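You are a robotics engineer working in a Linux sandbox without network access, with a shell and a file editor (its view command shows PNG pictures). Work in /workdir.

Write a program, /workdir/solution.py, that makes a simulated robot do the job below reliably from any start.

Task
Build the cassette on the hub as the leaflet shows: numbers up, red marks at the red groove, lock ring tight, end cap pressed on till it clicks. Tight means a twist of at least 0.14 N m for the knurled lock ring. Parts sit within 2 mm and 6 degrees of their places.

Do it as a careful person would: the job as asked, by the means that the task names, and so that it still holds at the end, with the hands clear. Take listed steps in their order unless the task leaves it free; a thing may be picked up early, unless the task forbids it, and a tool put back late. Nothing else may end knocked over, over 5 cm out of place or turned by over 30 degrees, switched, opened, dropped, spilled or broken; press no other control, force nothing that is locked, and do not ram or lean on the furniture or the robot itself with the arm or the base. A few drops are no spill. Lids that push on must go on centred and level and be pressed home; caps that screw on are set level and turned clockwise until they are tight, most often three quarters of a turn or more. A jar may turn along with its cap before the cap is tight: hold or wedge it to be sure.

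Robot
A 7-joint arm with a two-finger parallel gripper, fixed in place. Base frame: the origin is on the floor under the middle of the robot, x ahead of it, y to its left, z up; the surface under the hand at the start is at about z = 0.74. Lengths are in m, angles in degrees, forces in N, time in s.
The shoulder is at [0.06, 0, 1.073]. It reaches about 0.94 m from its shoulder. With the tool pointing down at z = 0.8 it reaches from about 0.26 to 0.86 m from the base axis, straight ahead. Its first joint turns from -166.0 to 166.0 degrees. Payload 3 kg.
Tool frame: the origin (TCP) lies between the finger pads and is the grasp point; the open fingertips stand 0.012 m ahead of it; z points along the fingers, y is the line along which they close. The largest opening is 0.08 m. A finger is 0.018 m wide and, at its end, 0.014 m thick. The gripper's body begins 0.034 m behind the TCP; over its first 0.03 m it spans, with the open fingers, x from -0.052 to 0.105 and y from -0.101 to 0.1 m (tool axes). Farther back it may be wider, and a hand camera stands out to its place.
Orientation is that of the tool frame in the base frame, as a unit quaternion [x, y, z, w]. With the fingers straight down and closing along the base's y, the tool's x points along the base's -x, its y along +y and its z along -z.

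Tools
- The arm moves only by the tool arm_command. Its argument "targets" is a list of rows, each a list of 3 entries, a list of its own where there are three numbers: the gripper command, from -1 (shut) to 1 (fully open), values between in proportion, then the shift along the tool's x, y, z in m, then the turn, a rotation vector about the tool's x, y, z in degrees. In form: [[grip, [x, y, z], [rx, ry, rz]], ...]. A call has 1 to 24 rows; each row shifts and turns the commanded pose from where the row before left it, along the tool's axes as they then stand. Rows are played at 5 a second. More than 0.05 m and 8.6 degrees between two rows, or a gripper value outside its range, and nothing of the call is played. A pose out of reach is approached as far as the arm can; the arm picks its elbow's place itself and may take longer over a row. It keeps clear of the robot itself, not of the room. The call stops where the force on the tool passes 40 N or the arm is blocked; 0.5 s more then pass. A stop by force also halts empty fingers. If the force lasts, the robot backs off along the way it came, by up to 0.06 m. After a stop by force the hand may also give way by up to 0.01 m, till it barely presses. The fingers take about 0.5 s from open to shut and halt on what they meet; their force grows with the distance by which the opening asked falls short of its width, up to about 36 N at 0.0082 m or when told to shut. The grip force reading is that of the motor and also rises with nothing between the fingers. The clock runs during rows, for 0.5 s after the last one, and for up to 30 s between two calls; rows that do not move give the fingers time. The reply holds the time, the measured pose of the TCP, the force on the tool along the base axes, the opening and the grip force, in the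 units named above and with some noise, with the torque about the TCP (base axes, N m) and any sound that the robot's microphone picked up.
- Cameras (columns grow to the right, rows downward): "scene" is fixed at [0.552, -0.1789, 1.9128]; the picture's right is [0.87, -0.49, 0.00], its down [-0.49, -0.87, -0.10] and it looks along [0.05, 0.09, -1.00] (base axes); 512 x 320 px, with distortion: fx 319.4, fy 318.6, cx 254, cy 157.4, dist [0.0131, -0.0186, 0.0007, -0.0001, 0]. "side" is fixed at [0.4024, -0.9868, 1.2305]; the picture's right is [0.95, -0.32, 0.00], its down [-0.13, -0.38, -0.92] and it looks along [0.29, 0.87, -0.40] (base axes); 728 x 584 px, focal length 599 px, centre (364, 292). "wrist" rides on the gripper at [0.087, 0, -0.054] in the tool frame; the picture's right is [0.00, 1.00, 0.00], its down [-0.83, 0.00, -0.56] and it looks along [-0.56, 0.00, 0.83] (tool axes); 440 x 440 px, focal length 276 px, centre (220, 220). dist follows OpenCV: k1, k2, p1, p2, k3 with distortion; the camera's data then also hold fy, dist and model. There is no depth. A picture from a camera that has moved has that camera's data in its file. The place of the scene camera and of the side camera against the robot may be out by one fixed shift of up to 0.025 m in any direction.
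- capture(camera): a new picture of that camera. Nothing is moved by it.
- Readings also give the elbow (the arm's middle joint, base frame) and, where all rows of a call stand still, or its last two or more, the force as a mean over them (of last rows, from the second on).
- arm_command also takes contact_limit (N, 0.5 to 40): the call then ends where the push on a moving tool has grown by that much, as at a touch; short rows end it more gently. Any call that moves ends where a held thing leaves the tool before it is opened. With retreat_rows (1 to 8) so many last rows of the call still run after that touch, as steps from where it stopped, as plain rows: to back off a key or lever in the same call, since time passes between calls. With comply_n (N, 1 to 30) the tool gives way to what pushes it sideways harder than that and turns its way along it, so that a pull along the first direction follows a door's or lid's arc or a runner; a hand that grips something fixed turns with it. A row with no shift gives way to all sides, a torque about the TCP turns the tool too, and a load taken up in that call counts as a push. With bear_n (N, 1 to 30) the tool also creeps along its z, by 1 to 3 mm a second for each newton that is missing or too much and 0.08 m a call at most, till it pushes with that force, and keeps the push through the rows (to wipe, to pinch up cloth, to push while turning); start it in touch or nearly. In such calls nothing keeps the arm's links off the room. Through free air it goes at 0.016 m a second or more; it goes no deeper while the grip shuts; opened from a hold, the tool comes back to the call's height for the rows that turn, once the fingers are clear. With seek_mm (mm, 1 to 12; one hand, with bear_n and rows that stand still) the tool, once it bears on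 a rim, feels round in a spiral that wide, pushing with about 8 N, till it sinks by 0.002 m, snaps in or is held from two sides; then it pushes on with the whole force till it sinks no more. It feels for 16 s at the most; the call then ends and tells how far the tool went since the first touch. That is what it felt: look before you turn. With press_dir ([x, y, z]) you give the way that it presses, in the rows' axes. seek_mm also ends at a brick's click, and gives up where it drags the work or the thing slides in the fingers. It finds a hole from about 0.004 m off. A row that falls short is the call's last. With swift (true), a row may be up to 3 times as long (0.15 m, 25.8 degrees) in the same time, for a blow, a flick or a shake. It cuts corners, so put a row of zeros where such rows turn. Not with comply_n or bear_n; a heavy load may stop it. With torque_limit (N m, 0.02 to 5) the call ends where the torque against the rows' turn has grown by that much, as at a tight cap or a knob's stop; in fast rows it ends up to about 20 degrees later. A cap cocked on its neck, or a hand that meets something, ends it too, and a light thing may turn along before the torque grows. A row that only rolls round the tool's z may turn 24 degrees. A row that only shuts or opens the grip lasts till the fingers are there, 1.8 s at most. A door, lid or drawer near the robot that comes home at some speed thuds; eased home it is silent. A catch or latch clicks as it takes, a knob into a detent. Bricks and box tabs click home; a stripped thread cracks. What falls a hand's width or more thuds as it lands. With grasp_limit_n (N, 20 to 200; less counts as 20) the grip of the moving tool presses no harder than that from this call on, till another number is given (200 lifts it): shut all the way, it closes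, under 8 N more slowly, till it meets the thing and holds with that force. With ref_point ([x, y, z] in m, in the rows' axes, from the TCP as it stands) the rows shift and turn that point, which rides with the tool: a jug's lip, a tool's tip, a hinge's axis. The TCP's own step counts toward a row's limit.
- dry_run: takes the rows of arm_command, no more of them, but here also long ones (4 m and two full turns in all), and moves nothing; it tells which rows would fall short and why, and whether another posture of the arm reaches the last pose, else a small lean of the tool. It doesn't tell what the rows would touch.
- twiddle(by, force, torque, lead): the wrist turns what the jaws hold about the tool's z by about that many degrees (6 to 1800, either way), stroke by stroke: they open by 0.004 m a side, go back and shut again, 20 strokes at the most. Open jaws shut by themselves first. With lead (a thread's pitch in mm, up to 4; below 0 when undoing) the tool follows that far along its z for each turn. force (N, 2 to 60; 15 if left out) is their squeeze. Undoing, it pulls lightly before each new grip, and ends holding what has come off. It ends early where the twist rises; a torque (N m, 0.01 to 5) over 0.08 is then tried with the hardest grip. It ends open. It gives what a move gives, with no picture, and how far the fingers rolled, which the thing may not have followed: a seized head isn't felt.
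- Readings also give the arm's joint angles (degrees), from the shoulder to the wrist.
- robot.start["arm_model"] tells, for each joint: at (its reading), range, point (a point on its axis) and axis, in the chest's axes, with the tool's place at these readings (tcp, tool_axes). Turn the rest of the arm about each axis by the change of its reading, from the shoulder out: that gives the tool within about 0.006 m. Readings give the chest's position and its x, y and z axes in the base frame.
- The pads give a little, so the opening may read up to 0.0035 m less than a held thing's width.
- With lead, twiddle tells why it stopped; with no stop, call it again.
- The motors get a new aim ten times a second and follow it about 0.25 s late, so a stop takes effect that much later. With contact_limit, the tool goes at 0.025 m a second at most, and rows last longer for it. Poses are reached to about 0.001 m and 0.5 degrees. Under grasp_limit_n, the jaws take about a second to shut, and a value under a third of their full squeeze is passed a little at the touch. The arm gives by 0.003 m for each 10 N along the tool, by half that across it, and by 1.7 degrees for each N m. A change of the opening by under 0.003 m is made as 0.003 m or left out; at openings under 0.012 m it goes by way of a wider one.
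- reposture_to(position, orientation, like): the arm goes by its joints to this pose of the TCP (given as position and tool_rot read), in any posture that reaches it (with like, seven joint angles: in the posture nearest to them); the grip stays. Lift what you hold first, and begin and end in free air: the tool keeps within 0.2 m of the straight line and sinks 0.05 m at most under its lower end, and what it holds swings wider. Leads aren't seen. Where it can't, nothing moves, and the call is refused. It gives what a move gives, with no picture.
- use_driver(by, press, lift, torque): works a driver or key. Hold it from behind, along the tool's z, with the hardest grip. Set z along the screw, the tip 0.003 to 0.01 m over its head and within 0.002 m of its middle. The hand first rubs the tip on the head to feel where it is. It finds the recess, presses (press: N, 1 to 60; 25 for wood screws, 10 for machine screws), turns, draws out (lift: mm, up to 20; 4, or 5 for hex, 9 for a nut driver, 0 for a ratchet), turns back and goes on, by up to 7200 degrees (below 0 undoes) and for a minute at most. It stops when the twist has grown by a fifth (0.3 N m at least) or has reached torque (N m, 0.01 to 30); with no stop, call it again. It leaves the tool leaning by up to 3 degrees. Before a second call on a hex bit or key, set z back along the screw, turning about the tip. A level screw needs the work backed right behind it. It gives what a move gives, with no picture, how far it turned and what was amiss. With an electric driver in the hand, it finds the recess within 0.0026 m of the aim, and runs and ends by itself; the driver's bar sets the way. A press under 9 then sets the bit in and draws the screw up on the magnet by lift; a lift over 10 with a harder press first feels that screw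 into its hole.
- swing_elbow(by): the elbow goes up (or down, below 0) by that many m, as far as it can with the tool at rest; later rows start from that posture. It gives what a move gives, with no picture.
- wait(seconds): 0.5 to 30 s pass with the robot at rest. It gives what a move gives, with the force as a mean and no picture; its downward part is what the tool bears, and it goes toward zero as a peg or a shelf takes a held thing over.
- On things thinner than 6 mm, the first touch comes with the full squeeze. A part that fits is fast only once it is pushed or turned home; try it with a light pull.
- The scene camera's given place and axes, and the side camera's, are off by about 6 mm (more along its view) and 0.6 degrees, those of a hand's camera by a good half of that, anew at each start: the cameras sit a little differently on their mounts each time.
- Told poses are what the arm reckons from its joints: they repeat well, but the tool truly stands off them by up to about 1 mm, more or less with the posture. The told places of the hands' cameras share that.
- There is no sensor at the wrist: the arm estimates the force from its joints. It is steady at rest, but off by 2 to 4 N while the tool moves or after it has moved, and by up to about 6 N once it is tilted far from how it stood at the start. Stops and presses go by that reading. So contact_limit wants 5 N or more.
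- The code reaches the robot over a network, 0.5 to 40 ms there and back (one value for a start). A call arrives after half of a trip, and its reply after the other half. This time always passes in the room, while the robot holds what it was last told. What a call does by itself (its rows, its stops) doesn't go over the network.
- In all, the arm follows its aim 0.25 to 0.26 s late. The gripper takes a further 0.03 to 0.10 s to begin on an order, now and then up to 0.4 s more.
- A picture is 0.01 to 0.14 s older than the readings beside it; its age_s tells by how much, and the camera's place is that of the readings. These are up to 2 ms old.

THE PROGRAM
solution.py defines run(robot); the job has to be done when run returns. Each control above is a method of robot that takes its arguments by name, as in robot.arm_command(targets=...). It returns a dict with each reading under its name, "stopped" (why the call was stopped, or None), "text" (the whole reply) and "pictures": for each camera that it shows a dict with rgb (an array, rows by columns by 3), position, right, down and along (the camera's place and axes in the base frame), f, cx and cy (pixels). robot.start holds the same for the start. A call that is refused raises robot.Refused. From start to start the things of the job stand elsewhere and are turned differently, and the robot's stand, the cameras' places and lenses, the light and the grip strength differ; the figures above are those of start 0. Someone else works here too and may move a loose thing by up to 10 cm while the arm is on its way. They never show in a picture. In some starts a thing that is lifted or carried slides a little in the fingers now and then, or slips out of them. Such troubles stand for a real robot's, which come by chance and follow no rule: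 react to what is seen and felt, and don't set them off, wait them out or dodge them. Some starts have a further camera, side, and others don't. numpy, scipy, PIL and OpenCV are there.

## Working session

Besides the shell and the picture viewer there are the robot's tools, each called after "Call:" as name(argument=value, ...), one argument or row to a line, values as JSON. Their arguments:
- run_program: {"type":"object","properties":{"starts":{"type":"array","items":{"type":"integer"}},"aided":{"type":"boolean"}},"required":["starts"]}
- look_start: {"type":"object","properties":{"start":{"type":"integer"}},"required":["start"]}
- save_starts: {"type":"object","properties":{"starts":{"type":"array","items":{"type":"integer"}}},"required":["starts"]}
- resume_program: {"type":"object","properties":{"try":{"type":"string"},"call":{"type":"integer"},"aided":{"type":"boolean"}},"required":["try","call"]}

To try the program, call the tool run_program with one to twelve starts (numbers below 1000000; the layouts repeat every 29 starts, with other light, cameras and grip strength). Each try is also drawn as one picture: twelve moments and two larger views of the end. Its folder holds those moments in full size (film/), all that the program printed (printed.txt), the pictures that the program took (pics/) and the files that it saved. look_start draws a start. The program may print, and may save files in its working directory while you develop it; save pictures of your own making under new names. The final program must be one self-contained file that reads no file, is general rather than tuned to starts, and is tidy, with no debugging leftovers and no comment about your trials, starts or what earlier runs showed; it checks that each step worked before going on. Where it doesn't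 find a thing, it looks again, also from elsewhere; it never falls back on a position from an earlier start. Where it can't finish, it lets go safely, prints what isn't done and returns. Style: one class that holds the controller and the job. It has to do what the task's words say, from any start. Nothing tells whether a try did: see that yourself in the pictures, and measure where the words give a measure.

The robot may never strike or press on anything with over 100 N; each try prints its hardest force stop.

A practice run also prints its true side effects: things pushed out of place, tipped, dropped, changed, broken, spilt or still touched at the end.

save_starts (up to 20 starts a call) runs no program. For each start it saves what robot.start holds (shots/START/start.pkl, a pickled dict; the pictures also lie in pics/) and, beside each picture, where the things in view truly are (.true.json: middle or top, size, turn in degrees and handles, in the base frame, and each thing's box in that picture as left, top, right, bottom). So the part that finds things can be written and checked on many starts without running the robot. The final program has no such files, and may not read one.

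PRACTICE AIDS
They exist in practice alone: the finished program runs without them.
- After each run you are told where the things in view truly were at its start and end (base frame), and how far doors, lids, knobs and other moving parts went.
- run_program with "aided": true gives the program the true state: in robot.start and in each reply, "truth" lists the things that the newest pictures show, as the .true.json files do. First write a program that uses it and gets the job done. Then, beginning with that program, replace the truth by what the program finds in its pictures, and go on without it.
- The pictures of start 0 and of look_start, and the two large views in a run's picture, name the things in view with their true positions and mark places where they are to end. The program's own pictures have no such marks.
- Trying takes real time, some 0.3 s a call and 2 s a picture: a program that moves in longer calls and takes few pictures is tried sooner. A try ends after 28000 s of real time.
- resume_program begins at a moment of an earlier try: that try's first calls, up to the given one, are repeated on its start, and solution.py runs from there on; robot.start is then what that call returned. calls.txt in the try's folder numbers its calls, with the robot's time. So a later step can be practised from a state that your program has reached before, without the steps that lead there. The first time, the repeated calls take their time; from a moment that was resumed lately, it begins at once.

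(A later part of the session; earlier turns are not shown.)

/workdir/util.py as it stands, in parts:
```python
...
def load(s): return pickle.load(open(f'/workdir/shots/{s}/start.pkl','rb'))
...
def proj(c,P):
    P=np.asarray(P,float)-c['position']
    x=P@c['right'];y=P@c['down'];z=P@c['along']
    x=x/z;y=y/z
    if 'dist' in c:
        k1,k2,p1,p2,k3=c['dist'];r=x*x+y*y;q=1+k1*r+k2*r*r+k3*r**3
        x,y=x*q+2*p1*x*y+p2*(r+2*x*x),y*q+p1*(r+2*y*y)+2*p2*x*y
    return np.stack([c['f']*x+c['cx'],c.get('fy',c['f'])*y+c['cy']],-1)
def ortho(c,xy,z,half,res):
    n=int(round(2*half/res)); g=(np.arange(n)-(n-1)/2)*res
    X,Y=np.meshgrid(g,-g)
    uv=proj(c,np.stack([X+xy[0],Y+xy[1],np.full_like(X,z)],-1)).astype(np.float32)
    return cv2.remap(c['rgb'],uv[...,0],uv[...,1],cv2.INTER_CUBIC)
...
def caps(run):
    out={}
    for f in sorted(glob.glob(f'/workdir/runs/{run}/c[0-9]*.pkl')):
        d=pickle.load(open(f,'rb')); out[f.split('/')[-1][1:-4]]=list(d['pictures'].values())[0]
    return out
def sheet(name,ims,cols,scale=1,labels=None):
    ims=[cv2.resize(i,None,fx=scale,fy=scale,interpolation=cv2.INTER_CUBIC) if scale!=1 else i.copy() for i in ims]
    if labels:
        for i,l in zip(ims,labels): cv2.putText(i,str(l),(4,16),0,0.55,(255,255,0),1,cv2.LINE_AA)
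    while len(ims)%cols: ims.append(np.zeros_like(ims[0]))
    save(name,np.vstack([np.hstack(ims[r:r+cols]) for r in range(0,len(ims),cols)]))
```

Call:
resume_program(
  try="022_start0",
  call=485,
  aided=true,
)

```text
start 0: the program ran to its end; ended at 737 s after 37 calls; force stops 0; side effects: none; picture: runs/023_start0/film.png
truly, at the start (base frame, m): spoke guard middle [0.693, 0.269, 0.765], turned -95.0 degrees; gold shim middle [0.586, 0.198, 0.765], turned -95.0 degrees; thirty-two tooth sprocket middle [0.681, -0.313, 0.765], turned -108.0 degrees; black spacer middle [0.439, 0.071, 0.765], turned -95.0 degrees; twenty-nine tooth sprocket middle [0.688, 0.104, 0.765], turned -45.0 degrees; black spacer middle [0.446, 0.146, 0.765], turned -95.0 degrees; twenty-six tooth sprocket middle [0.741, -0.457, 0.765], turned -53.0 degrees; black spacer middle [0.447, -0.317, 0.765], turned -73.0 degrees; twenty-three tooth sprocket middle [0.542, 0.102, 0.765], turned -120.0 degrees; black spacer middle [0.469, -0.389, 0.765], turned -73.0 degrees; twenty tooth sprocket middle [0.624, -0.519, 0.765], turned -13.0 degrees; black spacer middle [0.491, -0.461, 0.765], turned -73.0 degrees; eighteen tooth sprocket middle [0.552, 0.312, 0.765], turned -65.0 degrees; black spacer middle [0.513, -0.532, 0.765], turned -73.0 degrees; sixteen tooth sprocket middle [0.538, -0.309, 0.765], turned -128.0 degrees; black spacer middle [0.459, 0.29, 0.765], turned -95.0 degrees
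truly, at the end (base frame, m): spoke guard middle [0.6, -0.1, 0.85], turned -60.0 degrees; thirty-two tooth sprocket middle [0.6, -0.1, 0.855], turned -90.0 degrees; twenty-nine tooth sprocket middle [0.6, -0.1, 0.859], turned -90.0 degrees; twenty-six tooth sprocket middle [0.6, -0.1, 0.863], turned -90.0 degrees; twenty-three tooth sprocket middle [0.6, -0.1, 0.868], turned -90.0 degrees; twenty tooth sprocket middle [0.6, -0.1, 0.872], turned -90.0 degrees; eighteen tooth sprocket middle [0.6, -0.1, 0.876], turned -90.0 degrees; sixteen tooth sprocket middle [0.599, -0.1, 0.88], turned -90.0 degrees; fourteen tooth sprocket middle [0.599, -0.1, 0.884], turned -90.0 degrees; twelve tooth sprocket middle [0.599, -0.1, 0.887], turned -90.0 degrees; knurled lock ring middle [0.6, -0.1, 0.892], turned 119.0 degrees; red end cap middle [0.6, -0.1, 0.903], turned 19.0 degrees; peg board middle [0.591, 0.193, 0.754], turned -95.0 degrees; peg board middle [0.611, -0.408, 0.754], turned -73.0 degrees
{'stopped': 'the twist at the wrist rose to the torque asked for', 'mean force': [-1.66, -0.38, -0.27], 'fingers rolled': 2.0, 'strokes': 2}
[([0.6, -0.1, 0.892], 119.0, 0, [0.885, 0.899])]
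fit [ 0.4297 -0.1599  0.761 ] 4.6 1.0
fit [ 0.4299 -0.1598  0.761 ] -6.6 0.98
  op 0.0193 in hand [0.0007 0.0004 0.0013]
lo [ 1.  -0.7 39.6] [-1.6, -1.0, 1.7] [0.26, -0.25, 0.19] 0.0193 -10.9 [] None
36 [ 0.9 -0.7 37.3] [-0.9, -1.0, 1.4] [0.33, -0.16, 0.18] 0.0193 -10.9 [] None
{'stopped': None, "joints allow a turn about the tool's z of": [130.0, -200.0]}34 [ 0.9 -0.5 35.4] [-0.7, -2.3, 2.2] [0.46, -0.07, 0.2] 0.0193 -10.9 [] None
{'stopped': None, "joints allow a turn about the tool's z of": [130.0, -200.0]}32 [ 0.7 -0.5 34.9] [-2.3, -1.4, 4.7] [0.4, -0.11, 0.2] 0.0191 -10.9 [] None
{'stopped': None, "joints allow a turn about the tool's z of": [130.0, -200.0]}30 [ 0.5 -0.2 31. ] [-1.0, -0.7, 1.5] [0.29, -0.17, 0.17] 0.0191 -10.8 [] None
{'stopped': None, "joints allow a turn about the tool's z of": [130.0, -230.0]}28 [ 0.4 -0.3 29.8] [-1.2, -0.3, 1.6] [0.26, -0.2, 0.18] 0.0191 -10.8 [] None
{'stopped': None, "joints allow a turn about the tool's z of": [130.0, -230.0]}26 [ 0.4 -0.2 27.2] [-0.8, -0.5, 0.2] [0.26, -0.2, 0.22] 0.0191 -10.8 [] None
{'stopped': None, "joints allow a turn about the tool's z of": [130.0, -230.0]}24 [ 0.3 -0.2 25.6] [-1.7, -0.9, 2.4] [0.29, -0.23, 0.21] 0.0191 -10.9 [] None
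{'stopped': None, "joints allow a turn about the tool's z of": [130.0, -230.0]}22 [ 0.4 -0.2 25.5] [-2.7, -0.7, 5.5] [0.3, -0.22, 0.21] 0.0191 -10.9 [] None
{'stopped': None, "joints allow a turn about the tool's z of": [130.0, -230.0]}20 [ 0.5 -0.2 25.3] [-4.2, -0.4, 9.5] [0.29, -0.18, 0.2] 0.0191 -10.8 [] None
{'stopped': None, "joints allow a turn about the tool's z of": [170.0, -230.0]}18 [ 0.5 -0.2 24.4] [-6.5, -0.4, 12.2] [0.34, -0.13, 0.12] 0.0191 -10.7 [] None
{'stopped': None, "joints allow a turn about the tool's z of": [170.0, -230.0], 'heard': 'snap'}16 [ 0.7 -0.2 24.1] [-5.8, -0.3, 14.8] [0.36, -0.12, 0.12] 0.0187 -10.7 [] None
{'stopped': None, "joints allow a turn about the tool's z of": [170.0, -230.0]}[([0.6, -0.1, 0.903], 16.0, 1, [0.892, 0.913])]
[([0.6, -0.1, 0.903], 19.0, 0, [0.892, 0.913])]
```

```bash
cd /workdir && cat > sv.py <<'E'
from util import *
c=caps('023_start0'); e=caps('021_start0')
ims=[];lab=[]
for k,v in list(c.items())+list(e.items()):
    if v['rgb'].shape[1]>500:
        u=proj(v,[0.6006,-0.1,0.88]).astype(int)
        ims.append(cv2.resize(v['rgb'][u[1]-45:u[1]+45,u[0]-45:u[0]+45],(440,440),interpolation=cv2.INTER_CUBIC)); lab.append(k)
for k,v in list(c.items())+list(e.items()):
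    if k[4:] in ('ringdone','caphi','caplo','ringhi','ringlo','after12','hoverring'): ims.append(v['rgb']); lab.append(k)
ims.append(list(c.values())[-2]['rgb']); lab.append('end')
sheet('sv',ims,4,1,lab)
E
python sv.py
```

```text
Traceback (most recent call last):
  File "/workdir/sv.py", line 11, in <module>
    sheet('sv',ims,4,1,lab)
    ~~~~~^^^^^^^^^^^^^^^^^^
  File "/workdir/util.py", line 44, in sheet
    save(name,np.vstack([np.hstack(ims[r:r+cols]) for r in range(0,len(ims),cols)]))
                         ~~~~~~~~~^^^^^^^^^^^^^^^
ValueError: all the input array dimensions except for the concatenation axis must match exactly, but along dimension 0, the array at index 0 has size 440 and the array at index 1 has size 584
```

View /workdir/tmp/sv.png

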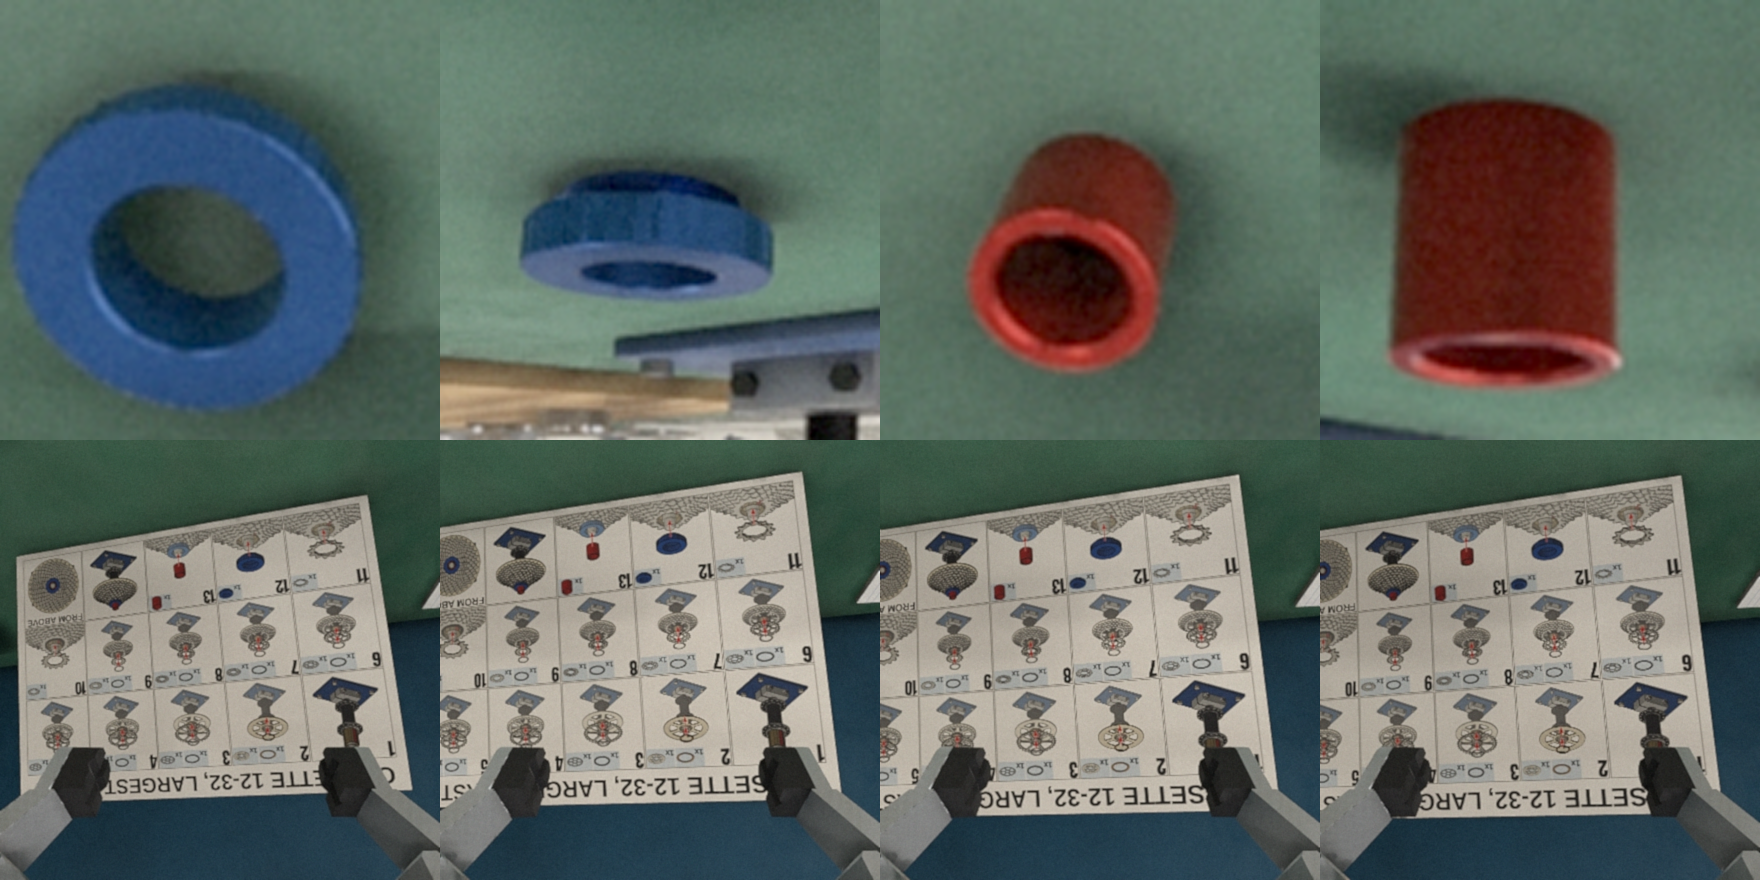

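```bash
cd /workdir && sed -i "s/'hoverring'): ims/'hoverring') and v['rgb'].shape[1]<500: ims/" sv.py && python sv.py
```

```text
(no output)
```

View /workdir/tmp/sv.png

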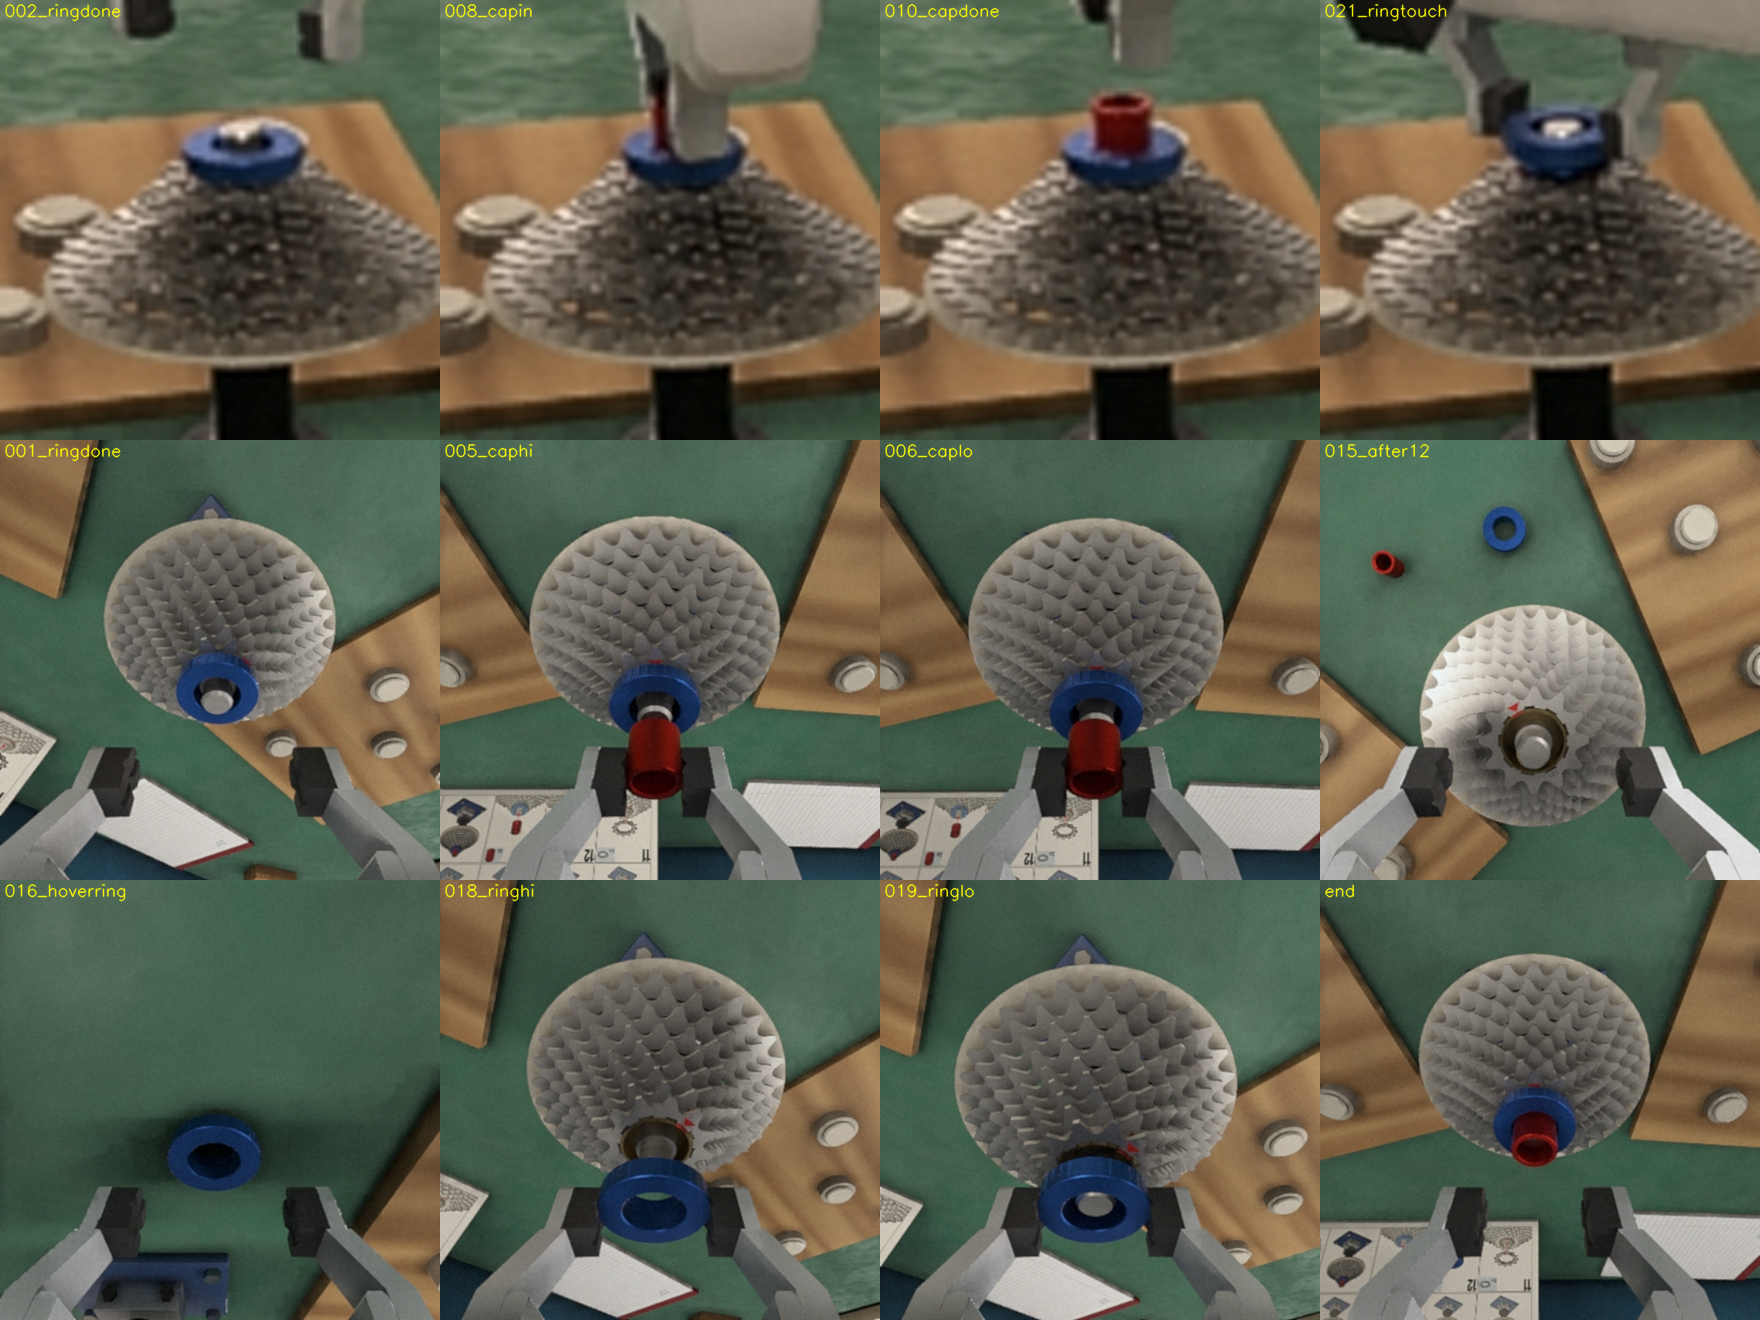

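```bash
cd /workdir && cat > an4.py <<'E'
from base4 import *
from util import *
import json
print('f, mount')
for s in range(0,29,4):
    d=load(s); c=d['pictures']['wrist']; R=Rot.from_quat(d['tool_rot']).as_matrix()
    print(s,c['f'],c['cx'],c['cy'],[k for k in c if k not in('rgb','position','right','down','along','f','cx','cy')],((np.array(c['position'])-d['position'])@R).round(4),(np.array(c['along'])@R).round(4),list(d['pictures']))
d=pickle.load(open('runs/023_start0/c001_ringdone.pkl','rb')); print([k for k in d])
az=[];rr=[];mk=[]
for s in range(29):
    T={}
    for f in glob.glob(f'shots/{s}/pics/*.true.json'):
        for t in json.load(open(f))['things']: T[(t['name'],tuple(t['centre']))]=t
    P=np.array([t['centre'] for t in T.values() if 'board' not in t['name']]); a=np.degrees(np.arctan2(P[:,1],P[:,0]-0.06)); r=np.hypot(P[:,1],P[:,0]-0.06)
    az+=[a.min(),a.max()]; rr+=[r.min(),r.max()]; mk+=[(t['yaw']+270)%360 for t in T.values() if 'sprocket' in t['name']]
print(np.min(az),np.max(az),np.min(rr),np.max(rr),np.percentile(mk,[0,5,50,95,100]))
ims=[];lab=[]
for s in range(29):
    c=load(s)['pictures']['scene']; ims.append(np.rot90(ortho(c,(0.58,-0.05),0.745,0.33,0.0022))); lab.append(s)
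sheet('sv',ims,6,1,lab)
E
python an4.py
```

```text
f, mount
0 275.9 220.0 220.0 ['age_s'] [ 0.0858  0.     -0.0543] [-0.5624  0.0001  0.8268] ['scene', 'wrist', 'side']
4 275.9 220.0 220.0 ['age_s'] [ 0.086  -0.0001 -0.0541] [-0.5621  0.0005  0.827 ] ['scene', 'wrist', 'side']
8 275.9 220.0 220.0 ['age_s'] [ 0.086   0.0003 -0.0539] [-0.5625 -0.0001  0.8269] ['scene', 'wrist', 'side']
12 275.9 220.0 220.0 ['age_s'] [ 0.086   0.0001 -0.0542] [-0.5639  0.0008  0.8259] ['scene', 'wrist', 'side']
16 275.9 220.0 220.0 ['age_s'] [ 0.0862 -0.0005 -0.0543] [-0.563  -0.0001  0.8265] ['scene', 'wrist', 'side']
20 275.9 220.0 220.0 ['age_s'] [ 0.086   0.0004 -0.0544] [-0.562  -0.0035  0.8272] ['scene', 'wrist', 'side']
24 275.9 220.0 220.0 ['age_s'] [ 0.0872 -0.0004 -0.0542] [-0.5613 -0.0018  0.8276] ['scene', 'wrist', 'side']
28 275.9 220.0 220.0 ['age_s'] [ 0.0861 -0.0002 -0.0541] [-0.5628 -0.0003  0.8266] ['scene', 'wrist', 'side']
['stopped', 'text', 'taken', 'truth', 'pictures', 'pose']
-54.20950704100232 44.50465978056393 0.31084722935873177 0.8843172507646789 [111.  123.  198.  248.9 264. ]
```

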